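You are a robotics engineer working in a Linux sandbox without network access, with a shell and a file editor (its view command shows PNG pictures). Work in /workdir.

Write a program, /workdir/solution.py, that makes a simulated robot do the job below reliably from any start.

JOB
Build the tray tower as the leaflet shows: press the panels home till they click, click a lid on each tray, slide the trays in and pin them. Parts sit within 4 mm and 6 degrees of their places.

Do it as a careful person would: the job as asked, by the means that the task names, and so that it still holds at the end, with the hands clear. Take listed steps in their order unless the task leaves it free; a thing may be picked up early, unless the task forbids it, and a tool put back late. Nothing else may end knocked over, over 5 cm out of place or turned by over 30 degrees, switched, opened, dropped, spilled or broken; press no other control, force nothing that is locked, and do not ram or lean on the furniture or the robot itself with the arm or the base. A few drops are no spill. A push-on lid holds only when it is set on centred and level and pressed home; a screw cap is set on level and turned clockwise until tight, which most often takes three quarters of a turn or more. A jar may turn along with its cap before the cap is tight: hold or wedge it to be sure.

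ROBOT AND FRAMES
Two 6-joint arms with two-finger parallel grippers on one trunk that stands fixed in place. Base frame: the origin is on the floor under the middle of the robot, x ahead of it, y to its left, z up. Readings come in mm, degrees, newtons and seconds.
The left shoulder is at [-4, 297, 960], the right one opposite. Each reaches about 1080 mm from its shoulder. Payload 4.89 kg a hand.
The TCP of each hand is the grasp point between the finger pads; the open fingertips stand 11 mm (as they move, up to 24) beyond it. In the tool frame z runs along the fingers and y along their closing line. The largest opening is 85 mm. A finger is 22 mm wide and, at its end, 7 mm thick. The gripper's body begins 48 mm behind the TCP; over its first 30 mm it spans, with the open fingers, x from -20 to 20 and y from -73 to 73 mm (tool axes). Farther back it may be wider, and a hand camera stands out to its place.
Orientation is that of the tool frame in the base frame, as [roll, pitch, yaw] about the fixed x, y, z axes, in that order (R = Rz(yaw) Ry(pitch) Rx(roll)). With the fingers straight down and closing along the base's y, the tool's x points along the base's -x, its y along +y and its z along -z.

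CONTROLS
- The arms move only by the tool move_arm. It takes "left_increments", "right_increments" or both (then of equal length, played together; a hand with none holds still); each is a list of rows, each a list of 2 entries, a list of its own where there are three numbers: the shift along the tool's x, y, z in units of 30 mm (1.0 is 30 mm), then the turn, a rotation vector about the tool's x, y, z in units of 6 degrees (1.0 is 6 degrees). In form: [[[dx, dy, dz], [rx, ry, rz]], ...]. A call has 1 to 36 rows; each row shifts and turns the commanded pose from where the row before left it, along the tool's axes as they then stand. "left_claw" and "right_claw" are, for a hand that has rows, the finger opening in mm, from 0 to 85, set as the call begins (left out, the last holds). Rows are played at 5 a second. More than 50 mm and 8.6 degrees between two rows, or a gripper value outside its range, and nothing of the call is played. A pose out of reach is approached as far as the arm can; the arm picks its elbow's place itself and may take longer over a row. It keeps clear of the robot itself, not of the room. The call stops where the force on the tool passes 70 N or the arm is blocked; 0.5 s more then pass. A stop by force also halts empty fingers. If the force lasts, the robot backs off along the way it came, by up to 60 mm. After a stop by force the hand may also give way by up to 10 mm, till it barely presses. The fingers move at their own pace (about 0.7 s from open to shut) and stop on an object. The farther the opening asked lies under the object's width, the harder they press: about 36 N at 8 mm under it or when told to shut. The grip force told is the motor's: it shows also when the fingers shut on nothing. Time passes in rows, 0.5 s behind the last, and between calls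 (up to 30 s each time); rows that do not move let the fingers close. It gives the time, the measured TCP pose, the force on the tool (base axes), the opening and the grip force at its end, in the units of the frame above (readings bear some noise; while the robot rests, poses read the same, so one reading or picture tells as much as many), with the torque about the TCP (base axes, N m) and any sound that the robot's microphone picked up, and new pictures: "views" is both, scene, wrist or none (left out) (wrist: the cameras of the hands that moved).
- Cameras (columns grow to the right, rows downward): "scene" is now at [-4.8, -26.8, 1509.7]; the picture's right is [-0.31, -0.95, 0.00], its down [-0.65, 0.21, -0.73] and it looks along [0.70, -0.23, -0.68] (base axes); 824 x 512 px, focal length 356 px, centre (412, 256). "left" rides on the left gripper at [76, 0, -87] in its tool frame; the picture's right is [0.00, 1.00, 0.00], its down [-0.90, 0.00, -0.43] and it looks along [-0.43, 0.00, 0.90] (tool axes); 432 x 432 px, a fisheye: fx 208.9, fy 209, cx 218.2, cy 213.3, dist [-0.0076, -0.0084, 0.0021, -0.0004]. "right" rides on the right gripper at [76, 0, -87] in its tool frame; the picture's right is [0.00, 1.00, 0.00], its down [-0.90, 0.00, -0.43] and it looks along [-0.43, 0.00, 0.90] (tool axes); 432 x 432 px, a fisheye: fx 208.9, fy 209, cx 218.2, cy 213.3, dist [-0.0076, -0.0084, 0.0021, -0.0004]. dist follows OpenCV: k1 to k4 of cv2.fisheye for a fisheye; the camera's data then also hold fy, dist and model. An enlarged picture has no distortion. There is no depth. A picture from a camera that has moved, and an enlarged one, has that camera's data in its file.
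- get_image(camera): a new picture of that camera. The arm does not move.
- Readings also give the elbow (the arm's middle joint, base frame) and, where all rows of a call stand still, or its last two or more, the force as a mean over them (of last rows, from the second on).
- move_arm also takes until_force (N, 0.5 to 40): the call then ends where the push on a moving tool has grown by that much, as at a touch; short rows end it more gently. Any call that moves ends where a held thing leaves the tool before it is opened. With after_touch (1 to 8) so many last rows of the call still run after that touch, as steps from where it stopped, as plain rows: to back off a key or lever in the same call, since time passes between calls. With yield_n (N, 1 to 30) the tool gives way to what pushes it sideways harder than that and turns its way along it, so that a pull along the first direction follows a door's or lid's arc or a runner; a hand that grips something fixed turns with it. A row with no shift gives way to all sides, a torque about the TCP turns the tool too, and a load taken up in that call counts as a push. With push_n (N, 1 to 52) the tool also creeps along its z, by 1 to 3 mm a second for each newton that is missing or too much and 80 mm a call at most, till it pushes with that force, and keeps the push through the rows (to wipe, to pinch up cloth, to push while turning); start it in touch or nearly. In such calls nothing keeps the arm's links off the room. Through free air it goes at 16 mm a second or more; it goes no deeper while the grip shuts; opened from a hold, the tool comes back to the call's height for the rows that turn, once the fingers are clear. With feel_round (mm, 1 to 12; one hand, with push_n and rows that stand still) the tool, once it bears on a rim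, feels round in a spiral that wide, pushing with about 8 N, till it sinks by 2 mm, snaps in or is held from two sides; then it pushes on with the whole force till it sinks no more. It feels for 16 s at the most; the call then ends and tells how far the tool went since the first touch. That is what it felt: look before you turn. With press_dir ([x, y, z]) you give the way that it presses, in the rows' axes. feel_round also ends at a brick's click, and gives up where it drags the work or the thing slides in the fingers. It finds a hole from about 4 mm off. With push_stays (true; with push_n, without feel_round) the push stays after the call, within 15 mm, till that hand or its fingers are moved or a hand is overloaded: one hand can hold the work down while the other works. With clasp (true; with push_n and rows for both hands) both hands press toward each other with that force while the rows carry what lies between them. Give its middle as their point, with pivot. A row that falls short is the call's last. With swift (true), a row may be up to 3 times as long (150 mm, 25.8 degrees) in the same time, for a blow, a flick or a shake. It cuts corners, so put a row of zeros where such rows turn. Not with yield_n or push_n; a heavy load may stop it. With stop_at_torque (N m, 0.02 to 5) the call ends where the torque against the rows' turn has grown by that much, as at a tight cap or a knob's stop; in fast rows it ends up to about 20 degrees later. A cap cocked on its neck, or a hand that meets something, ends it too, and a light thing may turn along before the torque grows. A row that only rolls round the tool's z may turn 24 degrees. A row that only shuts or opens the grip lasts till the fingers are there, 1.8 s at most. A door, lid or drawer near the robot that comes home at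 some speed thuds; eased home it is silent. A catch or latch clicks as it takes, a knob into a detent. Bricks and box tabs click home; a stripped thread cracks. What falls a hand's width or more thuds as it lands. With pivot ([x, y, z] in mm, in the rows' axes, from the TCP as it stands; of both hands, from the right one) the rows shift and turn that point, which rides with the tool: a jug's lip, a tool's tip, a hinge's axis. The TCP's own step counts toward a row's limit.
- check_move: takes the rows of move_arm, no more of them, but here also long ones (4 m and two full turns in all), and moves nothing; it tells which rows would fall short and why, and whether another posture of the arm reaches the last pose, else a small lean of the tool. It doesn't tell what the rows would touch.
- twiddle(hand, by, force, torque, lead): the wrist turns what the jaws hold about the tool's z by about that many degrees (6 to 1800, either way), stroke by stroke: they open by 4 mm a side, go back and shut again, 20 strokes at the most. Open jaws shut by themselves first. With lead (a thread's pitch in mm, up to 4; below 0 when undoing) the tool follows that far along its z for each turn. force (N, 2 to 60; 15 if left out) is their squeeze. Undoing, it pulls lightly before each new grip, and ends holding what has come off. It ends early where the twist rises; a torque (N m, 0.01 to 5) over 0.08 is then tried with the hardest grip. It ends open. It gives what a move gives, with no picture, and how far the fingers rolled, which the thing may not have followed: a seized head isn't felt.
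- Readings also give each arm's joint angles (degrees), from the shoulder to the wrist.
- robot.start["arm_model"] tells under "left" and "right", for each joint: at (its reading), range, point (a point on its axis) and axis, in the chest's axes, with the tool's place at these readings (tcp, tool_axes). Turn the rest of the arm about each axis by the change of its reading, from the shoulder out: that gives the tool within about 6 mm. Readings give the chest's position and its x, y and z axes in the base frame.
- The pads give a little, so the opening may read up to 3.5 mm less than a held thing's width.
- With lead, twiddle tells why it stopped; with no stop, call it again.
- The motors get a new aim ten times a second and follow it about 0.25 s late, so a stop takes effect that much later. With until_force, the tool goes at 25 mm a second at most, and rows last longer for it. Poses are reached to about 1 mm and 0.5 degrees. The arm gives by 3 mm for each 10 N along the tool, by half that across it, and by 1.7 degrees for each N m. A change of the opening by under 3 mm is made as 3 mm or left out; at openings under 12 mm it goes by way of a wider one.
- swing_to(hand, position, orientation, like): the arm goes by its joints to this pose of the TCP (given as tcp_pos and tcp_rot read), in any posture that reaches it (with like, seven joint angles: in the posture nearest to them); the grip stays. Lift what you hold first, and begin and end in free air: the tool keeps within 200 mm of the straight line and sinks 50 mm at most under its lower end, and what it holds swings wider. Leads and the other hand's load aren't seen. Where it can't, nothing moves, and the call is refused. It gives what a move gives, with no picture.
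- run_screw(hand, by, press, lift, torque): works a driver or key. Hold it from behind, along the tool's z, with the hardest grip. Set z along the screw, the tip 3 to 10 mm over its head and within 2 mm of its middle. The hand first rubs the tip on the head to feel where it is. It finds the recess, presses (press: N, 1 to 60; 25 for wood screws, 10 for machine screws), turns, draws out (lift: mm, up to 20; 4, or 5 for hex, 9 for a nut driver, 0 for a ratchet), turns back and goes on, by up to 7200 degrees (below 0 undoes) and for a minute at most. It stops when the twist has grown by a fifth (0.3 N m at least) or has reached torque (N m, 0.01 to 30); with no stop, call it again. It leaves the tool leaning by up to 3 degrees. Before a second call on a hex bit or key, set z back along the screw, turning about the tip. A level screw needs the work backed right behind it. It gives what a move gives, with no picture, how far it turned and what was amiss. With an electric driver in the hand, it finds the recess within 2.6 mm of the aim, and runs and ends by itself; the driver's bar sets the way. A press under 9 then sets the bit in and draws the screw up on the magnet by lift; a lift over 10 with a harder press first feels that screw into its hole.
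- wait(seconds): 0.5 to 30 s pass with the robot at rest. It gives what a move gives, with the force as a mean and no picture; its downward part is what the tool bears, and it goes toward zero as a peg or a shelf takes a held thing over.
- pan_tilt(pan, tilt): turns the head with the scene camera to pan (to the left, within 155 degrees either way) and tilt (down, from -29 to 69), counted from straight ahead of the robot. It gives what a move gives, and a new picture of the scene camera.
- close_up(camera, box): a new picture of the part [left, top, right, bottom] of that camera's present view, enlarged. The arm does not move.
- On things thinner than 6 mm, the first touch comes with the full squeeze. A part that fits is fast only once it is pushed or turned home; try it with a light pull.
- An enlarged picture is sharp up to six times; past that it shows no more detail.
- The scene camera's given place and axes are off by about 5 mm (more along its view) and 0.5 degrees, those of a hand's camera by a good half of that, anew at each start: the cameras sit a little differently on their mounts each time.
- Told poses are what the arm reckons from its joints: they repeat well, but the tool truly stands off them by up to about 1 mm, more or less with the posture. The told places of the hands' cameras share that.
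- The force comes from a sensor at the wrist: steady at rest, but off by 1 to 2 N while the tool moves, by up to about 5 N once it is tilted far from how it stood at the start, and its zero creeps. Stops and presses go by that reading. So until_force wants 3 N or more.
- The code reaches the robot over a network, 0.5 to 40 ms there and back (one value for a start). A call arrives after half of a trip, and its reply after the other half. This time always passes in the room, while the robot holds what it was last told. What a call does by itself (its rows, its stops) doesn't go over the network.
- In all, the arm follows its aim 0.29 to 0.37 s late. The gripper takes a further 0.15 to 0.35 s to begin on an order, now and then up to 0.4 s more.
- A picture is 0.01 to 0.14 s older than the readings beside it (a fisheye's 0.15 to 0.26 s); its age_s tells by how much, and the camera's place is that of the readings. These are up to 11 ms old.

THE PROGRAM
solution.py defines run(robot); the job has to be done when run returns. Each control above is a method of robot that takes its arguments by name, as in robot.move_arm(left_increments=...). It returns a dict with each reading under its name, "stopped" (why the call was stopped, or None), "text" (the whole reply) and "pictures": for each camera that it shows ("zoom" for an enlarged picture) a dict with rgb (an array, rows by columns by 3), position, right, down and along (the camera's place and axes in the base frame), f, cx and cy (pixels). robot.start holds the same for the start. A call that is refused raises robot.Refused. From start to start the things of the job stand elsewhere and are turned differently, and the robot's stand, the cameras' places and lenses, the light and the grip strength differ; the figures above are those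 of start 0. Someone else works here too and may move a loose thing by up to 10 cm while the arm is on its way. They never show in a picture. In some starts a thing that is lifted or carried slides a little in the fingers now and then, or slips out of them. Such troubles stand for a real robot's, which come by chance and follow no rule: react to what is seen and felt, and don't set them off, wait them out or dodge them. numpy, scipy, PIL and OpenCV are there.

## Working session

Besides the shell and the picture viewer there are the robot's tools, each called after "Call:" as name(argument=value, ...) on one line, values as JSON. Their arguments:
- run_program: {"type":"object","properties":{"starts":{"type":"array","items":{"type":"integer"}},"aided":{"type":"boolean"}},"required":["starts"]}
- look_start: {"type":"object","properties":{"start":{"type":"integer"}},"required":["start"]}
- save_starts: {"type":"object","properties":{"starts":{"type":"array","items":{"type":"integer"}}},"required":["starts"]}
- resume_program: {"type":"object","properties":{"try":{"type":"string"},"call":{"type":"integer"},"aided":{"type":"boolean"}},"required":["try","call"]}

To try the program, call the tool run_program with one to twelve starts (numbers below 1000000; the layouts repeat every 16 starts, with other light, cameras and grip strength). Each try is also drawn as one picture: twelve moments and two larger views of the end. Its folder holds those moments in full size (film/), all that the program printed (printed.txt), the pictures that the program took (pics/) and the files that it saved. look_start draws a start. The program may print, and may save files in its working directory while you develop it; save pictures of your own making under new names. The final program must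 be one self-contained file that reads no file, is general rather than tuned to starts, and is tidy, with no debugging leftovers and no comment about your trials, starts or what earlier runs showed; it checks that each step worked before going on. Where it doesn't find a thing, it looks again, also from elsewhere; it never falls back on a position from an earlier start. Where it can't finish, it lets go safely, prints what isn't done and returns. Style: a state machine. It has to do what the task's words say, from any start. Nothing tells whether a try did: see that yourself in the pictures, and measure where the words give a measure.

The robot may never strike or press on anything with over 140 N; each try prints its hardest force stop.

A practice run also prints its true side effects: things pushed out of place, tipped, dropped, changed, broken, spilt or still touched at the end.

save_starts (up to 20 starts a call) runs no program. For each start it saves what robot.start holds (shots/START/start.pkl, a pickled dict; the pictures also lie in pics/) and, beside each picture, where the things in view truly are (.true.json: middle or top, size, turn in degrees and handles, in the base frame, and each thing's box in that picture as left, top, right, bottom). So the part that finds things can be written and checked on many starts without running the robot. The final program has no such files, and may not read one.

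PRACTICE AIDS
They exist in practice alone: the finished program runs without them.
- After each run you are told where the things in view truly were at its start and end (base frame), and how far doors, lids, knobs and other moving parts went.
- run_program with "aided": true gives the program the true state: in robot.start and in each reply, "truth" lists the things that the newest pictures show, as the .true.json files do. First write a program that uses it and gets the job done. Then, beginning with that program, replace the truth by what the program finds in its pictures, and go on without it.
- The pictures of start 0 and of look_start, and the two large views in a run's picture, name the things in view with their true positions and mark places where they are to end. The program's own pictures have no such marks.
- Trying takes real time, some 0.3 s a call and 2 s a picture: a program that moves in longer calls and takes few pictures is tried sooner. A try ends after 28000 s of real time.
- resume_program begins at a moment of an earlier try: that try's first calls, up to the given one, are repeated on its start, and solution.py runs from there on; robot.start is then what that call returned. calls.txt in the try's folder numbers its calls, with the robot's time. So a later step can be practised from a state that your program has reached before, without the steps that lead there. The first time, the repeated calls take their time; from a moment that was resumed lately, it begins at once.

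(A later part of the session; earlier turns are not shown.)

```bash
cd /workdir; cat src/a_geometry.py src/b_parts.py
```

```text
"""Builds the tray tower: back, sides, top, four lidded trays and the locking pin.

Lengths are in mm, angles in degrees, forces in N. A pose is a 4 x 4 matrix.
"""
import copy
import itertools
import time
from collections import Counter, namedtuple
from contextlib import contextmanager, suppress
from enum import Enum, auto
from functools import lru_cache

import cv2
import numpy as np
from scipy.optimize import least_squares
from scipy.spatial.distance import cdist
from scipy.spatial.transform import Rotation

# ---------------------------------------------------------------- geometry

EYE = np.eye(4)
AXES = np.eye(3)


def pose(rotation=AXES, position=(0, 0, 0)):
    matrix = np.eye(4)
    matrix[:3, :3] = rotation
    matrix[:3, 3] = position
    return matrix


def shift(x=0.0, y=0.0, z=0.0):
    return pose(position=(x, y, z))


def turn(axis, degrees):
    c, s = np.cos(np.radians(degrees)), np.sin(np.radians(degrees))
    i, j = {"x": (1, 2), "y": (2, 0), "z": (0, 1)}[axis]
    matrix = np.eye(4)
    matrix[i, i] = matrix[j, j] = c
    matrix[j, i], matrix[i, j] = s, -s
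    return matrix


inv = np.linalg.inv


def squared(matrix):
    """The same pose, rid of rounding errors."""
    return pose(Rotation.from_matrix(matrix[:3, :3]).as_matrix(), matrix[:3, 3])


def apply(matrix, points):
    return np.asarray(points, float) @ matrix[:3, :3].T + matrix[:3, 3]


def from_twist(twist):
    """The pose for three shifts and a rotation vector."""
    return pose(Rotation.from_rotvec(twist[3:], degrees=True).as_matrix(), twist[:3])


def to_twist(matrix):
    return np.r_[matrix[:3, 3], Rotation.from_matrix(matrix[:3, :3]).as_rotvec(degrees=True)]


def difference(a, b):
    """The distance and the angle between two poses."""
    twist = to_twist(inv(a) @ b)
    return np.linalg.norm(twist[:3]), np.linalg.norm(twist[3:])


def heading(matrix):
    return np.degrees(np.arctan2(matrix[1, 0], matrix[0, 0]))


def slant(matrix):
    """How far a part's z axis is from the vertical."""
    return np.degrees(np.arccos(np.clip(matrix[2, 2], -1, 1)))


def flat(x, y, z, yaw):
    return shift(x, y, z) @ turn("z", yaw)


def wrap(degrees):
    return (degrees + 180) % 360 - 180


def unit(vectors):
    vectors = np.asarray(vectors, float)
    return vectors / np.maximum(np.linalg.norm(vectors, axis=-1, keepdims=True), 1e-9)


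def dot(a, b):
    return np.sum(a * b, axis=-1)


def pointing(yaw, lean=0.0):
    """A tool turned so that its camera trails the heading yaw and its fingers lean ahead."""
    return turn("z", yaw) @ turn("y", 180 - lean)


class Box:
    def __init__(self, xs, ys, zs, frame=EYE):
        limits = np.sort(np.array([xs, ys, zs], float), axis=1)
        self.half = (limits[:, 1] - limits[:, 0]) / 2
        self.frame = frame @ pose(position=limits.mean(axis=1))

    def placed(self, frame, grow=0.0):
        box = copy.copy(self)
        box.half, box.frame = self.half + grow, frame @ self.frame
        return box

    def wire(self, spacing):
        """Points along the twelve edges."""
        ticks = [np.linspace(-1, 1, max(2, int(np.ceil(2 * h / spacing)) + 1)) for h in self.half]
        grid = np.array(list(itertools.product(*ticks)))
        return apply(self.frame, grid[(np.abs(grid) == 1).sum(axis=1) >= 2] * self.half)


class Boxes:
    """Several boxes, stacked so that they can be tested all at once."""

    def __init__(self, boxes):
        boxes = list(boxes)
        frames = np.array([box.frame for box in boxes]).reshape(-1, 4, 4)
        self.axes, self.centres = frames[:, :3, :3], frames[:, :3, 3]
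        self.halves = np.array([box.half for box in boxes]).reshape(-1, 3)
        self.extents = (np.abs(self.axes) @ self.halves[..., None])[..., 0]

    def near(self, groups, reach):
        """The pairs of a group of points and a box that may come within reach of each other."""
        columns = groups.transpose(0, 2, 1)
        low, high = columns.min(axis=2, initial=np.inf) - reach, columns.max(axis=2, initial=-np.inf) + reach
        return np.nonzero(np.all((self.centres - self.extents < high[:, None])
                                 & (self.centres + self.extents > low[:, None]), axis=2))

    def clearance(self, groups, radii=0.0, reach=30.0):
        """For each group of points, the gap from balls round them to the nearest box, up to reach."""
        group, box = self.near(groups, reach + np.max(radii))
        local = self.axes[box].transpose(0, 2, 1) @ (groups[group] - self.centres[box, None]).transpose(0, 2, 1)
        over = np.abs(local) - self.halves[box, :, None]
        gaps = np.sqrt(np.sum(np.maximum(over, 0) ** 2, axis=1)) + np.minimum(over.max(axis=1), 0) - radii
        least = np.full(len(groups), reach)
        np.minimum.at(least, group, gaps.min(axis=1, initial=reach))
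        return least

    def crossed(self, starts, ends):
        """Which of the straight lines run through any of the boxes."""
        hit = np.zeros(starts.shape[:-1], bool)
        for i in self.near(np.vstack([starts.reshape(-1, 3), ends.reshape(-1, 3)])[None], 0)[1]:
            start, way = (starts - self.centres[i]) @ self.axes[i], (ends - starts) @ self.axes[i]
            way = np.where(np.abs(way) < 1e-9, 1e-9, way)
            middle, half = -start / way, self.halves[i] / np.abs(way)
            hit |= np.maximum((middle - half).max(axis=-1), 0) < np.minimum((middle + half).min(axis=-1), 1)
        return hit


# ---------------------------------------------------------------- the parts

UP = AXES[2]
TINTS = {  # weights on the contrasts in R, G and B that tell a part from what lies round it; the stronger of them counts
    "white": [(0.0, 0.3, 0.7)], "wood": [(0.5, 0.6, -0.1)], "black": [(-0.4, -0.3, -0.3)],
    "grey": [(-2.0, 0.0, 2.0), (-0.2, -0.2, -0.2)], "steel": [(0.0, 0.3, 0.7), (-0.4, -0.3, -0.3)],
    "teal": [(-1.0, 0.7, 0.3)], "purple": [(0.3, -1.2, 0.9)], "green": [(-0.8, 1.1, -0.3)],
    "yellow": [(0.5, 0.5, -1.0)], "red": [(1.0, -0.7, -0.3)], "blue": [(-0.8, 0.0, 0.8)],
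    "brown": [(2.0, 0.0, -2.0), (-0.4, -0.3, -0.3)],
}


class Shape:
    """A part's solid boxes, and points on those of its edges that show in pictures."""

    def __init__(self):
        self.boxes = []
        self.coloured = []
        self.rows = []

    def solid(self, box, tint=None):
        self.boxes.append(box)
        if tint:
            self.coloured.append((box, tint))

    def point(self, place, tangent, face_a, face_b, tint, outline_only=False, bulge=0.0):
        self.rows.append(np.r_[place, unit(tangent), face_a, face_b, TINTS[tint][0], TINTS[tint][-1],
                               outline_only, bulge])

    def edge(self, start, end, face_a, face_b, tint, outline_only=False, bulge=0.0, spacing=2.5):
        start, end = np.array(start, float), np.array(end, float)
        count = max(2, int(np.linalg.norm(end - start) / spacing))
        for share in (np.arange(count) + 0.5) / count:
            self.point(start + share * (end - start), end - start, face_a, face_b, tint, outline_only, bulge)

    def rectangle(self, xs, ys, z, tint, trim=0.7, face=UP, sense=1, **options):
        """The rim of a level face; sense -1 makes it the rim of a hole."""
        for side in (0, 1):
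            out = (2 * side - 1) * sense
            self.edge((xs[side], ys[0] + trim, z), (xs[side], ys[1] - trim, z), face, (out, 0, 0), tint, **options)
            self.edge((xs[0] + trim, ys[side], z), (xs[1] - trim, ys[side], z), face, (0, out, 0), tint, **options)

    def block(self, xs, ys, zs, tint, radius=0.0, outline_only=False):
        """A solid box whose upright corners may be rounded."""
        self.solid(Box(xs, ys, zs), tint)
        self.rectangle(xs, ys, zs[1], tint, radius + 0.7, outline_only=outline_only)
        if tint != "wood":   # shaded wood looks like the table
            self.rectangle(xs, ys, zs[0], tint, radius + 0.7, face=-UP, outline_only=True)
        if not radius:
            for i, j in itertools.product((0, 1), repeat=2):
                self.edge((xs[i], ys[j], zs[0] + 0.7), (xs[i], ys[j], zs[1] - 0.7),
                          (2 * i - 1, 0, 0), (0, 2 * j - 1, 0), tint, outline_only)

    def circle(self, centre, radius, tint, face=UP, sense=1, painted=False, count=16, **options):
        for angle in np.linspace(0, 2 * np.pi, count, endpoint=False):
            out = np.array([np.cos(angle), np.sin(angle), 0])
            side = 0.01 * out - face if painted else sense * out
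            self.point(np.array(centre) + radius * out, np.cross(UP, out), face, side, tint, **options)

    def rod(self, radius, zs, tint, spacing):
        """An upright cylinder. Its outline lies wherever its side turns away from the camera."""
        self.solid(Box(around(0, 0.7 * radius), around(0, 0.7 * radius), zs), tint)
        for bulge in (radius, -radius):
            self.edge((0, 0, zs[0] + 2), (0, 0, zs[1] - 2), UP, UP, tint, bulge=bulge, spacing=spacing)

    def done(self):
        table = np.array(self.rows)
        self.points, self.tangents, self.face_a, self.face_b = np.split(table[:, :12], 4, axis=1)
        self.tints = table[:, 12:18].reshape(-1, 2, 3)
        self.outline_only, self.bulge = table[:, 18] > 0, table[:, 19]
        self.wire = np.vstack([box.wire(max(12, box.half.max() / 10)) for box in self.boxes])
        return self


def around(middle, half):
    return middle - half, middle + half


BASE_HEIGHT = 18.0
PANEL_HEIGHT = 132.0     # between the shoulders
FOOT_TAB = 11.5
HEAD_TAB = 7.5
PANEL_X = 31.0
PIN_Y = -52.0
TRAY_HOLE_Y = -62.5
TRAY_HEIGHT = 14.0
LID_LIP = 3.8
LID_PLATE = 6.0
LID_HEIGHT = 14.5
TOP_PLATE = 8.0
TOP_HEIGHT = 28.0
RAILS = (4.0, 36.0, 68.0, 100.0)   # their upper faces, over the base
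PIN_LENGTH = 140.0
PIN_HEAD = 16.0
TABLE_HEIGHT = 740.0
TABLE_SIZE = (790.0, 833.0)   # front to back, wall to left edge


def base_shape():
    """Origin under its middle; the trays enter from -y, the purple side stands at +x."""
    shape = Shape()
    shape.block((-60, 60), (-80, 80), (0, BASE_HEIGHT), "white", radius=10)
    for xs, ys in ((around(0, 20.4), around(58.5, 3.4)), (around(PANEL_X, 3.4), around(10, 30.4)),
                   (around(-PANEL_X, 3.4), around(-15, 12.4)), (around(-PANEL_X, 3.4), around(35, 12.4))):
        shape.rectangle(xs, ys, BASE_HEIGHT - 0.8, "white", sense=-1)
    shape.circle((47, 10, BASE_HEIGHT), 5, "purple", painted=True)
    shape.circle((-47, 10, BASE_HEIGHT), 5, "teal", painted=True)
    return shape.done()


def panel_shape(half_width, tint, tabs, rail_side=0):
    """Origin in the middle of the lower shoulder; x runs through the panel."""
    shape = Shape()
    shape.block((-3, 3), (-half_width, half_width), (0, PANEL_HEIGHT), tint)
    shape.solid(Box((-3, 3), (-15, 15), (PANEL_HEIGHT, PANEL_HEIGHT + HEAD_TAB)))
    for ys in tabs:
        shape.solid(Box((-3, 3), ys, (-FOOT_TAB, 0)))
    for side in (1, -1):   # a held panel is seen edge on, where only the edges across it tell how it sits
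        for y, z, half, face in ((half_width, 0, 2.2, -UP), (half_width, PANEL_HEIGHT, 2.2, UP), (15, PANEL_HEIGHT, 2, UP),
                                 (13, PANEL_HEIGHT + HEAD_TAB, 0.6, UP)):
            shape.edge((-half, side * y, z), (half, side * y, z), face, (0, side, 0), tint, spacing=half / 4)
    for rail in RAILS if rail_side else ():
        shape.block(sorted((3 * rail_side, 8 * rail_side)), (-half_width, half_width), (rail - 4, rail), tint,
                    outline_only=True)
    return shape.done()


def top_shape():
    """Origin on its underside, midway between the side slots."""
    shape = Shape()
    shape.block((-41.7, 41.7), (-44.8, 53.8), (0, TOP_PLATE), "white", radius=4)
    for xs, ys in ((around(0, 15.4), around(48.5, 3.4)), (around(PANEL_X, 3.4), around(0, 15.4)),
                   (around(-PANEL_X, 3.4), around(0, 15.4))):
        shape.rectangle(xs, ys, TOP_PLATE, "white", sense=-1)
    shape.solid(Box((-7, 7), (-22, 22), (TOP_PLATE, TOP_HEIGHT)))
    return shape.done()


def tray_shape(tint):
    """Origin under the middle of its body; the handle points to -y."""
    shape = Shape()
    shape.block((-27, 27), (-44, 44), (0, TRAY_HEIGHT), tint, radius=4, outline_only=True)
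    shape.block((-13, 13), (-74, -44), (0, TRAY_HEIGHT), tint, outline_only=True)
    shape.edge((-12, -74, TRAY_HEIGHT), (12, -74, TRAY_HEIGHT), UP, (0, -1, 0), tint)
    shape.circle((0, TRAY_HOLE_Y, TRAY_HEIGHT - 2), 4.5, tint, sense=-1)
    return shape.done()


def lid_shape():
    """Origin under its middle."""
    shape = Shape()
    shape.block((-27, 27), (-44, 44), (LID_LIP, LID_PLATE), "white", radius=4, outline_only=True)
    shape.solid(Box((-24, 24), (-41, 41), (0, LID_LIP)))
    shape.solid(Box((-6, 6), (-18, 18), (LID_PLATE, LID_HEIGHT)))
    for end in (1, -1):   # what shows of it between the fingers that hold its tray
        for y, half in ((44, 11), (18, 4)):
            shape.edge((-half, end * y, LID_PLATE), (half, end * y, LID_PLATE), UP, (0, end, 0), "white", spacing=half / 3)
    return shape.done()


def rack_shape():
    shape = Shape()
    shape.block((-110, 110), (-55, 55), (0, 18), "wood", radius=6)
    return shape.done()


def pin_block_shape():
    shape = Shape()
    shape.block((-30, 30), (-30, 30), (0, 45), "wood", radius=5)
    return shape.done()


def pin_shape():
    """Origin at its tip."""
    shape = Shape()
    shape.rod(3, (0, PIN_LENGTH - PIN_HEAD), "steel", spacing=5)
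    shape.rod(9, (PIN_LENGTH - PIN_HEAD, PIN_LENGTH), "black", spacing=1.5)
    shape.circle((0, 0, 0.5), 2.5, "steel", face=-UP, count=32, outline_only=True)
    shape.circle((0, 0, PIN_LENGTH - PIN_HEAD), 9, "black", face=-UP, count=24, outline_only=True)
    shape.circle((0, 0, PIN_LENGTH - 1), 8.5, "black", count=24, outline_only=True)
    return shape.done()


def leaflet_shape():
    """Origin in the middle of its foot; it leans back toward +x."""
    shape = Shape()
    board = turn("y", -60.5)
    shape.solid(Box((0, 301), (-210, 210), (-6, 0), board))
    shape.coloured += [(Box((4, 40), (-210, 210), (0, 2)), "white"), (Box((-30, -4), (-210, 210), (0, 2)), "brown"),
                       (Box((-4, 24), (-290, -226), (0, 2)), "brown")]
    shape.solid(Box((0, 160), (-210, 210), (0, 4)))
    corners = apply(board, [(0, -210, 0), (301, -210, 0), (301, 210, 0), (0, 210, 0)])
    for start, end in zip(corners, np.roll(corners, -1, axis=0)):
        out = unit(np.cross(end - start, board[:3, 2]))
        shape.edge(start, end, board[:3, 2], 0.01 * out - board[:3, 2], "white", spacing=8)
    return shape.done()


def table_shape():
    """Origin on its top, at the front corner by the wall; x runs to the back, y to the left."""
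    shape = Shape()
    depth, width = TABLE_SIZE
    shape.solid(Box((0, depth), (0, width), (-25, -1)))
    shape.edge((0, 0, 0), (depth, 0, 0), UP, (0, -0.01, -1), "brown", spacing=8)
    shape.edge((0, width, 0), (depth, width, 0), UP, (0, 0.01, -1), "brown", spacing=8)
    shape.edge((0, 0, 0), (0, width, 0), UP, (-0.01, 0, -1), "white", spacing=8)
    return shape.done()


TRAYS = ("green", "yellow", "red", "blue")   # from the bottom up, as in the leaflet
PANELS = ("back", "purple", "teal")
SHAPES = {
    "base": base_shape(), "top": top_shape(), "lid": lid_shape(), "rack": rack_shape(),
    "block": pin_block_shape(), "pin": pin_shape(), "leaflet": leaflet_shape(), "table": table_shape(),
    "back": panel_shape(34, "grey", [(-20, 20)]),
    "purple": panel_shape(45, "purple", [(-30, 30)], rail_side=-1),
    "teal": panel_shape(45, "teal", [(-37, -13), (13, 37)], rail_side=1),
    **{colour: tray_shape(colour) for colour in TRAYS},
}
IN_HOLDER = {"back": flat(0, 0, 18, 90), "purple": shift(85, 0, 18), "teal": shift(-85, 0, 18), "pin": shift(z=5)}
ON_TRAY = shift(z=TRAY_HEIGHT - LID_LIP)
IN_TOWER = {
    "back": flat(0, 58.5, BASE_HEIGHT, 90),
    "purple": flat(PANEL_X, 10, BASE_HEIGHT, 0),
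    "teal": flat(-PANEL_X, 10, BASE_HEIGHT, 0),
    "top": shift(0, 10, BASE_HEIGHT + PANEL_HEIGHT),
    "pin": shift(0, PIN_Y, BASE_HEIGHT + RAILS[-1] + TRAY_HEIGHT + PIN_HEAD - PIN_LENGTH),
    **{colour: shift(0, PIN_Y - TRAY_HOLE_Y, BASE_HEIGHT + rail) for colour, rail in zip(TRAYS, RAILS)},
}
```

```bash
cd /workdir; cat src/c_vision.py
```

```text
# ---------------------------------------------------------------- pictures and edge fitting

class Picture:
    """One picture with its camera, and the boxes and balls of the robot that block its view."""

    def __init__(self, data, correction=EYE, boxes=(), balls=None):
        self.rgb = np.asarray(data["rgb"], np.float32)
        axes = np.array([data["right"], data["down"], data["along"]], float).T
        self.told = pose(Rotation.from_matrix(axes).as_matrix(), data["position"])
        self.frame = self.told @ correction
        self.focal = np.array([data["f"], data.get("fy", data["f"])])
        self.middle = np.array([data["cx"], data["cy"]]) - 0.5
        self.bend = data["dist"] if data.get("model") == "fisheye" else None
        self.boxes = list(boxes)
        self.balls = np.zeros((0, 4)) if balls is None else balls

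    @property
    def eye(self):
        return self.frame[:3, 3]

    def project(self, points):
        local = (np.asarray(points, float) - self.eye) @ self.frame[:3, :3]
        if self.bend is None:
            return self.middle + self.focal * local[..., :2] / np.maximum(local[..., 2:], 1e-3)
        off = np.maximum(np.hypot(local[..., 0], local[..., 1]), 1e-9)
        angle = np.arctan2(off, local[..., 2])
        angle = angle * (1 + sum(k * angle ** (2 * i + 2) for i, k in enumerate(self.bend)))
        return self.middle + self.focal * local[..., :2] * (angle / off)[..., None]

    def inside(self, pixels, border=2):
        size = np.array(self.rgb.shape[1::-1])
        within = np.all((pixels >= border) & (pixels <= size - 1 - border), axis=-1)
        if self.bend is not None:
            within &= np.linalg.norm(pixels - self.middle, axis=-1) < 1.1 * self.focal[0]
        return within

    def hidden(self, points, boxes=()):
        covered = Boxes(itertools.chain(self.boxes, boxes)).crossed(points, self.eye)
        ways = unit(points - self.eye)
        for ball in self.balls:
            to_ball = ball[:3] - self.eye
            along = ways @ to_ball
            covered |= (along > 0) & (to_ball @ to_ball - along ** 2 < ball[3] ** 2)
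        return covered

    def sample(self, pixels):
        pixels = np.clip(pixels, -10, 5000).astype(np.float32)
        return cv2.remap(self.rgb, pixels[..., 0], pixels[..., 1], cv2.INTER_LINEAR, borderMode=cv2.BORDER_REPLICATE)

    def scale(self, point):
        """Pixels per mm at a point."""
        across = unit(np.cross(point - self.eye, self.frame[:3, 1]))
        return np.linalg.norm(self.project(point + across) - self.project(point))


class Trace:
    """How strong an edge the picture shows across each visible edge point of a placed shape.

    joined are the boxes of the shapes that move with it; blockers are all others.
    """

    def __init__(self, shape, place, picture, joined, blockers, reach, frame):
        points = apply(place, shape.points)
        to_eye = unit(picture.eye - points)
        tangents, face_a, face_b = (ways @ place[:3, :3].T for ways in (shape.tangents, shape.face_a, shape.face_b))
        across = unit(np.cross(tangents, to_eye))
        bulge = shape.bulge[:, None]
        points = points + bulge * across
        face_a = np.where(bulge != 0, unit(bulge * across + to_eye), face_a)
        face_b = np.where(bulge != 0, unit(bulge * across - to_eye), face_b)
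        sees_a, sees_b = dot(face_a, to_eye) > 0, dot(face_b, to_eye) > 0
        pixels = picture.project(points)
        across *= np.sign(dot(across, face_a + face_b))[:, None]
        own = Boxes(box.placed(place) for box in shape.boxes)
        beside = points + 0.8 * across
        outline = (sees_a ^ sees_b) & ~own.crossed(beside - 300 * to_eye, beside + 300 * to_eye)
        keep = np.where(shape.outline_only, outline, sees_a | sees_b) & picture.inside(pixels, 4)
        keep &= ~own.crossed(points + 0.05 * across + 3 * to_eye, picture.eye)
        keep[keep] = ~picture.hidden((points + 0.5 * to_eye)[keep], joined + blockers)
        self.outline = outline[keep]
        self.silhouette = self.outline & ~Boxes(joined).crossed(beside[keep], (beside - 300 * to_eye)[keep])
        self.reach, self.count = reach, int(keep.sum())
        if not self.count:
            return
        points, pixels = points[keep], pixels[keep]
        along = unit(picture.project(points + tangents[keep]) - pixels)
        normal = along[:, ::-1] * (1, -1)
        normal *= -np.sign(dot(picture.project(points + across[keep]) - pixels, normal))[:, None]
        self.pixels, self.normal = pixels, normal
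        self.slopes = np.stack([dot(picture.project(apply(frame @ from_twist(0.01 * step) @ inv(frame), points))
                                    - pixels, normal) / 0.01 for step in np.eye(6)], axis=1)
        steps = np.arange(-reach - 2, reach + 3)
        line = pixels[:, None] + steps[None, :, None] * normal[:, None]
        colours = sum(picture.sample(line + side * along[:, None]) for side in (-1.5, -0.5, 0.5, 1.5)) / 4
        self.change = colours[:, 2:] - colours[:, :-2]
        level = cv2.blur(colours, (9, 1), borderType=cv2.BORDER_REPLICATE)[:, 1:-1]
        contrast = self.change / ((level + level.mean(axis=-1, keepdims=True)) / 2 + 10)
        tinted = (contrast @ shape.tints[keep].transpose(0, 2, 1)).max(axis=-1)
        self.strength = np.where(self.outline[:, None], np.maximum(tinted, 0), np.abs(contrast.mean(axis=-1)))

    def votes(self, twists, slack):
        """The mean edge strength that each of the small moves would meet."""
        strength = np.minimum(self.strength / 0.35, 1).astype(np.float32)
        strength = cv2.GaussianBlur(cv2.dilate(strength, np.ones((1, 2 * slack + 1))), (0, 1), 0.5 * slack + 0.5)
        rows = np.arange(self.count)[::max(1, self.count // 150)]
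        offsets = np.rint(twists @ self.slopes[rows].T).astype(int) + self.reach + 1
        return strength[rows, np.clip(offsets, 0, strength.shape[1] - 1)].mean(axis=1)

    def offsets(self):
        """For each point, the pixels to its edge and how clear that edge is."""
        inner = self.strength[:, 1:-1]
        peaks = (inner >= self.strength[:, :-2]) & (inner >= self.strength[:, 2:])
        steps = np.arange(-self.reach, self.reach + 1)
        best = np.argmax(inner * peaks / (1 + (steps / (0.7 * self.reach)) ** 2), axis=1)
        rows = np.arange(self.count)
        clear = inner[rows, best] * peaks[rows, best]
        near = self.change[rows[:, None], best[:, None] + np.arange(3)]
        before, middle, after = dot(near, unit(near[:, 1])[:, None]).T
        fine = np.clip(0.5 * (after - before) / np.maximum(2 * middle - before - after, 1e-3), -1, 1)
        return steps[best] + fine, np.clip((clear - 0.04) / 0.1, 0, 1)


class Fit:
    """Moves a shape, or several joined ones, until its edges lie on those in a picture.

    The moves are shifts along and turns about the axes of frame. play gives for each of the six how far it
    may be off; the whole play is searched first. quality is the share of the silhouette that is then found,
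    agreement the share of all edges, and spread tells how exact each of the six values is.
    """

    def __init__(self, members, place, picture, play, blockers=(), frame=None):
        self.members, self.place, self.picture, self.blockers = members, place, picture, list(blockers)
        self.play = np.array(play, float)
        self.mount = EYE if frame is None else inv(place) @ frame
        self.grain = max(1.0, picture.scale(place[:3, 3]) / 2.5)   # pixels within which a shape is true
        self.quality, self.agreement, self.telling, self.count, self.silhouette = 0.0, 0.0, 0.0, 0, 0
        self.spread = np.full(6, np.inf)
        for share in (1, 0.25):
            if self.search(share * self.play) < 3 * self.grain:
                break
        self.refine()

    @property
    def match(self):
        return (self.quality + self.agreement) / 2

    def traces(self, reach):
        boxes = [[box.placed(self.place @ offset) for box in shape.boxes] for shape, offset in self.members]
        found = [Trace(shape, self.place @ offset, self.picture, sum(boxes[:i] + boxes[i + 1:], []), self.blockers,
                       reach, self.place @ self.mount) for i, (shape, offset) in enumerate(self.members)]
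        return [trace for trace in found if trace.count]

    def move(self, twist):
        self.place = self.place @ self.mount @ from_twist(twist) @ inv(self.mount)

    def search(self, play):
        """Takes the best of a grid of moves. Returns the grid's step in pixels."""
        traces = self.traces(1)
        if not traces:
            return 0.0
        sweep = np.percentile(np.abs(np.vstack([trace.slopes for trace in traces])), 90, axis=0) * play
        wide = np.argsort(-sweep)[:4]
        step = max(1.5, sweep[wide].max() / 10)
        ticks = [np.linspace(-1, 1, 2 * min(int(sweep[i] / step), 2 if i == wide[3] else 10) + 1) * play[i]
                 if i in wide and sweep[i] > step else [0.0] for i in range(6)]
        twists = np.stack(np.meshgrid(*ticks), axis=-1).reshape(-1, 6)
        traces = self.traces(int(min(120, 1.5 * sweep[wide].max() + 4)))
        votes = sum(trace.count * trace.votes(twists, int(step / 2)) for trace in traces)
        votes *= 1 - 0.03 * np.sum((twists / play) ** 2, axis=1)
        self.move(twists[np.argmax(votes)])
        return step

    def refine(self):
        start = self.place
        for reach in (5, 3, 2, 2):
            traces = self.traces(round(reach * self.grain))
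            self.count = sum(trace.count for trace in traces)
            if self.count < 8:
                return
            offsets, clear = np.hstack([trace.offsets() for trace in traces])
            offsets, slopes = offsets / self.grain, np.vstack([trace.slopes for trace in traces]) / self.grain
            moved = to_twist(inv(start @ self.mount) @ self.place @ self.mount)
            twist = np.zeros(6)
            for width in (1.0, 0.5, 0.3, 0.25, 0.25):
                weights = clear / (1 + ((offsets - slopes @ twist) / (width * reach)) ** 2) ** 2
                normal = slopes.T @ (slopes * weights[:, None]) + np.diag(self.play ** -2)
                twist = np.linalg.solve(normal, slopes.T @ (weights * offsets) - moved / self.play ** 2)
            self.move(twist)
        good = (np.abs(offsets - slopes @ twist) < 1.2) & (clear > 0.5)
        silhouette = np.hstack([trace.silhouette for trace in traces])
        self.silhouette = int(silhouette.sum())
        self.quality = good[silhouette].sum() / max(self.silhouette, 1)
        self.agreement = good.mean()
        weights = np.sum((slopes * self.play)[:, [0, 2]] ** 2, axis=1) if 0 else np.sum(slopes[:, [0, 2]] ** 2, axis=1)
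        self.telling = good @ weights / weights.sum()
        self.spread = np.sqrt(np.diag(np.linalg.inv(normal)))
```

```bash
cd /workdir; cat src/d_arm.py src/e_survey.py
```

```text
# ---------------------------------------------------------------- the shape of the robot

HANDS = ("left", "right")
CAMERA = shift(76.4, 0, -86.4) @ turn("y", -25.5) @ turn("z", 90)
OPEN = 85.0


def fingertip(gap):
    """How far the fingertips stand beyond the TCP at this opening."""
    return 11 + 0.95 * (np.sqrt(57.15 ** 2 - (gap / 2 - 5) ** 2) - 43.1)


def gripper_boxes(gap):
    """The gripper in the tool frame; the first two boxes are the finger pads."""
    tip, half = fingertip(gap), gap / 2
    pads, rest = [], []
    for side in (1, -1):
        pads.append(Box((-11, 11), (side * half, side * (half + 7.5)), (tip - 38, tip)))
        rest.append(Box((-8, 8), (side * (half + 7), side * (half + 14)), (tip - 41, tip - 6)))
        rest.append(Box((-14, 14), (side * (half + 2), side * (half + 33)), (tip - 56, tip - 40)))
        for near, far in (((half + 8, tip - 47), (13, -80)), ((half + 26, tip - 50), (half / 3 + 50, tip - 101))):
            dy, dz = side * (far[0] - near[0]), far[1] - near[1]
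            link = shift(0, side * near[0], near[1]) @ turn("x", np.degrees(np.arctan2(dz, dy)))
            rest.append(Box((-19, 19), (-5, np.hypot(dy, dz) + 5), (-7, 7), link))
    rest += [Box((-8, 8), (-27, 27), (-70, -48)), Box((-15, 15), (-27, 27), (-70, -54)),
             Box((-18, 18), (-41, 41), (-100, -66)),
             Box((-37, 37), (-26, 26), (-150, -99)), Box((-26, 26), (-37, 37), (-150, -99)),
             Box((-56, -32), (-17, 17), (-127, -83))]
    camera = Box((-14, 14), (-13, 13), (-29, -1), CAMERA)
    return pads + rest + [camera]


def ball_chain(start, end, radius, count):
    share = np.linspace(0, 1, count)[:, None]
    centres = start[..., None, :] * (1 - share) + end[..., None, :] * share
    return np.concatenate([centres, np.full(centres.shape[:-1] + (1,), float(radius))], axis=-1)


class Arm:
    """Closed-form kinematics of one arm in its elbow-up posture. The left arm is worked out in a mirror."""

    def __init__(self, model, chest):
        points, axes = np.array(model["point"]), np.array(model["axis"])
        self.mirror = np.array([1, -np.sign(points[0, 1]), 1])
        self.foot = (points[0] + chest) * self.mirror
        across = axes[1]
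        level = points - np.outer(points @ across, across)
        self.upper = np.linalg.norm(level[3] - level[1])
        self.fore = np.linalg.norm(level[4] - level[3])
        self.offsets = np.abs((points[[1, 4, 5]] - points[0]) @ across)
        self.wrist = abs((points[6] - points[5]) @ axes[5])
        self.hand = abs((np.array(model["tcp"]) - points[5]) @ axes[6])
        self.limits = np.array(model["range"])[[0, 1, 3, 4, 5, 6]]

    def solve(self, tools):
        """For tool poses: the joint angles, the reach to spare, and balls (x, y, z, radius) that fill the links."""
        x_axis, z_axis, tcp = (tools[..., :3, i] * self.mirror for i in (0, 2, 3))
        centre = tcp - self.hand * z_axis
        span = centre - self.foot
        flat_span = np.maximum(np.hypot(span[..., 0], span[..., 1]), self.offsets[2] + 1)
        pan = np.arctan2(span[..., 1], span[..., 0]) - np.arcsin(self.offsets[2] / flat_span)
        ahead = np.stack([np.cos(pan), np.sin(pan), 0 * pan], axis=-1)
        inward = np.cross(UP, ahead)
        link = unit(np.cross(z_axis, inward))
        wrist = centre - self.wrist * link - self.offsets[2] * inward
        out, up = dot(wrist - self.foot, ahead), (wrist - self.foot)[..., 2]
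        length = np.hypot(out, up)
        bend = np.arccos(np.clip((length ** 2 - self.upper ** 2 - self.fore ** 2) / (2 * self.upper * self.fore), -1, 1))
        lift = np.arctan2(out, up) - np.arctan2(self.fore * np.sin(bend), self.upper + self.fore * np.cos(bend))
        pitch = lift + bend + np.arctan2(link[..., 2], dot(link, ahead))
        swing = np.arccos(np.clip(dot(z_axis, inward), -1, 1))
        roll = np.arctan2(dot(np.cross(-link, x_axis), z_axis), dot(-link, x_axis))
        joints = np.degrees(np.stack([pan, lift, bend, pitch, swing, roll], axis=-1))
        elbow = self.foot + self.upper * (np.sin(lift)[..., None] * ahead + np.cos(lift)[..., None] * UP)
        shoulder_in, fore_in, wrist_in = (offset * inward for offset in self.offsets)
        balls = np.concatenate([
            ball_chain(self.foot + shoulder_in, elbow + shoulder_in, 58, 8),
            ball_chain(elbow + 25 * inward, elbow + 145 * inward, 62, 3),
            ball_chain(elbow + fore_in, wrist + fore_in, 43, 10),
            ball_chain(wrist - 13 * inward, wrist + wrist_in, 45, 5),
            ball_chain(wrist + wrist_in - 15 * link, centre, 44, 4),
            ball_chain(centre - 20 * z_axis, centre + 80 * z_axis, 43, 5)], axis=-2)
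        balls[..., :3] *= self.mirror
        return joints, self.upper + self.fore - length, balls


# ---------------------------------------------------------------- finding things

COLOURS = {  # against the table, as logs: red over green, blue over green, brightness; the play in hue and in brightness
    "white": (-0.13, 0.13, 0.65, 0.14, 0.38), "wood": (-0.03, -0.08, 0.36, 0.08, 0.25),
    "grey": (-0.17, 0.20, -0.15, 0.12, 0.40), "black": (-0.10, 0.11, -1.10, 0.30, 0.55),
    "steel": (-0.13, 0.13, 0.10, 0.14, 0.70), "teal": (-0.88, 0.13, -0.50, 0.35, 0.80),
    "purple": (0.30, 0.80, -0.20, 0.38, 0.80), "green": (-1.03, -0.42, -0.40, 0.38, 0.80),
    "yellow": (0.06, -1.20, 0.00, 0.70, 0.80), "red": (1.18, 0.24, -0.60, 0.60, 0.80),
    "blue": (-0.58, 0.87, -0.30, 0.45, 0.80), "brown": (0.00, 0.00, -0.10, 0.09, 0.35),
}


def levelled(place):
    return flat(place[0, 3], place[1, 3], TABLE_HEIGHT, heading(place))


def grounded(place, eye):
    """The pose moved along the line of sight until it stands on the table."""
    way = place[:3, 3] - eye
    return levelled(shift(*(way * (TABLE_HEIGHT - place[2, 3]) / way[2])) @ place)


class Plan:
    """A picture redrawn as a level plane seen from above: rows run along the frame's x, columns along its y."""

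    def __init__(self, picture, frame, xs, ys, step, blockers=()):
        self.frame, self.step = frame @ shift(xs[0], ys[0]), step
        grid = np.stack(np.meshgrid(np.arange(0, xs[1] - xs[0], step), np.arange(0, ys[1] - ys[0], step), [0.0],
                                    indexing="ij"), axis=-1)[:, :, 0]
        points = apply(self.frame, grid)
        pixels = picture.project(points)
        self.logs = np.log(picture.sample(pixels) + 10)
        hidden = picture.hidden(points[::3, ::3], blockers).repeat(3, 0).repeat(3, 1)[:len(grid), :grid.shape[1]]
        self.seen = picture.inside(pixels) & ~hidden

    def place(self, row, column, yaw):
        return self.frame @ flat(row * self.step, column * self.step, 0, yaw)


def find_table(pictures, facing):
    """The table's frame: origin at its front corner by the wall, x to the back, y to the left."""
    step = 5.0
    depth, width = (int(size / step) for size in TABLE_SIZE)
    plans = [Plan(picture, flat(0, 0, TABLE_HEIGHT, facing), (-400, 1900), (-1150, 1150), step) for picture in pictures]
    middle = (plans[0].seen.shape[1] / 2, plans[0].seen.shape[0] / 2)

    def attempt(yaw):
        warp = cv2.getRotationMatrix2D(middle, -yaw, 1)
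        sides = []
        for axis, length in ((0, width), (1, depth)):
            clear = 0
            for plan in plans:
                logs = cv2.warpAffine(plan.logs, warp, plan.seen.shape[::-1])
                seen = cv2.warpAffine(plan.seen.astype(np.float32), warp, plan.seen.shape[::-1]) > 0.99
                change = np.roll(logs, -1, axis) - np.roll(logs, 1, axis)
                change = np.clip(change, -0.25, 0.25) * (np.roll(seen, -1, axis) & np.roll(seen, 1, axis))[..., None]
                mean = cv2.blur(change, (length, 1) if axis == 0 else (1, length), anchor=(0, 0), borderType=cv2.BORDER_CONSTANT)
                clear = clear + np.stack([mean.mean(axis=-1), 2 * (mean[..., 2] - mean[..., 0])])
            sides.append(np.sqrt(np.abs(clear)) * np.sign(clear))
        across, along = sides
        score = (across[0, :-depth, :-width] + np.abs(across[0, depth:, :-width]) / 2
                 - along[0, :-depth, :-width] + along[1, :-depth, width:])
        row, column = np.unravel_index(np.argmax(score), score.shape)
        x, y = cv2.invertAffineTransform(warp) @ (column, row, 1)
        return score[row, column], yaw, plans[0].place(y, x, yaw)

    _, rough, _ = max((attempt(yaw) for yaw in np.arange(-44, 45, 2.0)), key=lambda found: found[0])
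    score, _, frame = max((attempt(rough + yaw) for yaw in np.arange(-1, 1.1, 0.5)), key=lambda found: found[0])
    return frame, score


class Finder:
    """Looks all over the table in one picture: first for a part's colours, then for its edges."""

    STEP = 4.0

    def __init__(self, picture, table, blockers):
        self.picture, self.table, self.blockers = picture, table, blockers
        self.plans = {}
        plan = self.plan(0)
        front = slice(0, len(plan.seen) * 3 // 5)
        bare = plan.logs[front][plan.seen[front]]
        self.ground = np.median(bare, axis=0) if len(bare) else np.zeros(3)

    def plan(self, height):
        if height not in self.plans:
            self.plans[height] = Plan(self.picture, self.table @ shift(z=height), (0, TABLE_SIZE[0]),
                                      (0, TABLE_SIZE[1]), self.STEP, self.blockers)
        return self.plans[height]

    def likeness(self, colour, height):
        """How much each spot at a height looks like the colour, and whether it is in view."""
        plan = self.plan(height)
        red, green, blue = np.moveaxis(plan.logs - self.ground, -1, 0)
        reddish, bluish, bright, hue_play, bright_play = COLOURS[colour]
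        off = (((red - green - reddish) ** 2 + (blue - green - bluish) ** 2) / hue_play ** 2
               + ((red + green + blue) / 3 - bright) ** 2 / bright_play ** 2)
        return np.dstack([plan.seen / (1 + off ** 3), plan.seen]).astype(np.float32)

    def sections(self, members):
        """Level cuts through the coloured boxes, as masks round the origin, by colour and height."""
        cuts = []
        for shape, offset in members:
            for box, colour in shape.coloured:
                corners = box.placed(offset).wire(1000)
                low, high = corners.min(axis=0), corners.max(axis=0)
                if np.prod(high[:2] - low[:2]) > 100 and min(box.half) > 0.9:
                    shares = (0.5,) if high[2] - low[2] < 60 else (0.3, 0.8)
                    cuts += [(4 * round((low[2] + share * (high[2] - low[2])) / 4), colour, low[:2], high[:2])
                             for share in shares]
        half = int(max(np.linalg.norm(np.maximum(-low, high)) for _, _, low, high in cuts) / self.STEP) + 6
        ticks = self.STEP * np.arange(-half, half + 1)
        masks = {}
        for height, colour, low, high in sorted(cuts, key=lambda cut: cut[0]):
            rows, columns = (np.clip(np.minimum(ticks - low[i], high[i] - ticks) / self.STEP + 0.5, 0, 1) for i in (0, 1))
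            mask = np.outer(rows, columns).astype(np.float32)
            for key in masks:
                if key[0] != colour:
                    masks[key] *= 1 - mask
            masks[colour, height] = np.maximum(masks.get((colour, height), 0), mask)
        return masks

    def guesses(self, members, count, swing):
        """The poses at which the colours fit best, each with its score."""
        masks = self.sections(members)
        areas = {key: mask.sum() for key, mask in masks.items()}
        main = max(areas, key=areas.get)
        whole = np.maximum.reduce(list(masks.values()))
        ring = cv2.dilate(whole, np.ones((9, 9))) - cv2.dilate(whole, np.ones((5, 5)))
        weights = {key: np.sqrt(area) for key, area in areas.items() if area > 3}
        terms = [(self.likeness(*key), masks[key], weight / sum(weights.values())) for key, weight in weights.items()]
        terms.append((self.likeness(*main), ring, -0.7))
        yaws = np.arange(-swing, swing, 10 if len(whole) < 80 else 5)
        scores = np.zeros((len(yaws),) + self.plan(0).seen.shape, np.float32)
        for score, yaw in zip(scores, yaws):
            warp = cv2.getRotationMatrix2D(((len(whole) - 1) / 2,) * 2, float(yaw), 1)
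            for likeness, mask, weight in terms:
                sums = cv2.filter2D(likeness, -1, cv2.warpAffine(mask / mask.sum(), warp, mask.shape),
                                    borderType=cv2.BORDER_CONSTANT)
                score += weight * sums[..., 0] / np.maximum(sums[..., 1], 0.7)
        for _ in range(count):
            index, row, column = np.unravel_index(np.argmax(scores), scores.shape)
            yield scores[index, row, column], self.plan(0).place(row, column, yaws[index])
            scores[np.abs(wrap(yaws - yaws[index])) < 35, max(row - 7, 0):row + 8, max(column - 7, 0):column + 9] = -1

    def find(self, members, last=None, count=4, swing=180):
        """The pose at which the shapes stand on the table, or None. last is where they stood before."""
        length = np.ptp(members[0][0].wire, axis=0)
        tries = [(score, place, (14, max(14, length[1] / 10), 4, 0.3, 0.3, 9))
                 for score, place in self.guesses(members, count, swing) if score > 0.3]
        if last is not None and len(members) > 2:
            tries += [(0.3, shift(x, y) @ last @ turn("z", yaw), (26, 26, 3, 0.3, 0.3, 14))
                      for x, y, yaw in itertools.product(range(-90, 91, 45), range(-90, 91, 45), (0, 25, -25))]
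        best, best_mark = None, 0.0
        for score, place, play in tries:
            if Boxes(self.blockers).clearance(place[None, None, :3, 3])[0] < 10:
                continue
            fit = Fit(members, place, self.picture, play, self.blockers)
            mark = 2 * fit.match + score
            if fit.match > 0.65 and fit.silhouette > 30 and mark > best_mark:
                best, best_mark = grounded(fit.place, self.picture.eye), mark
        return best
```

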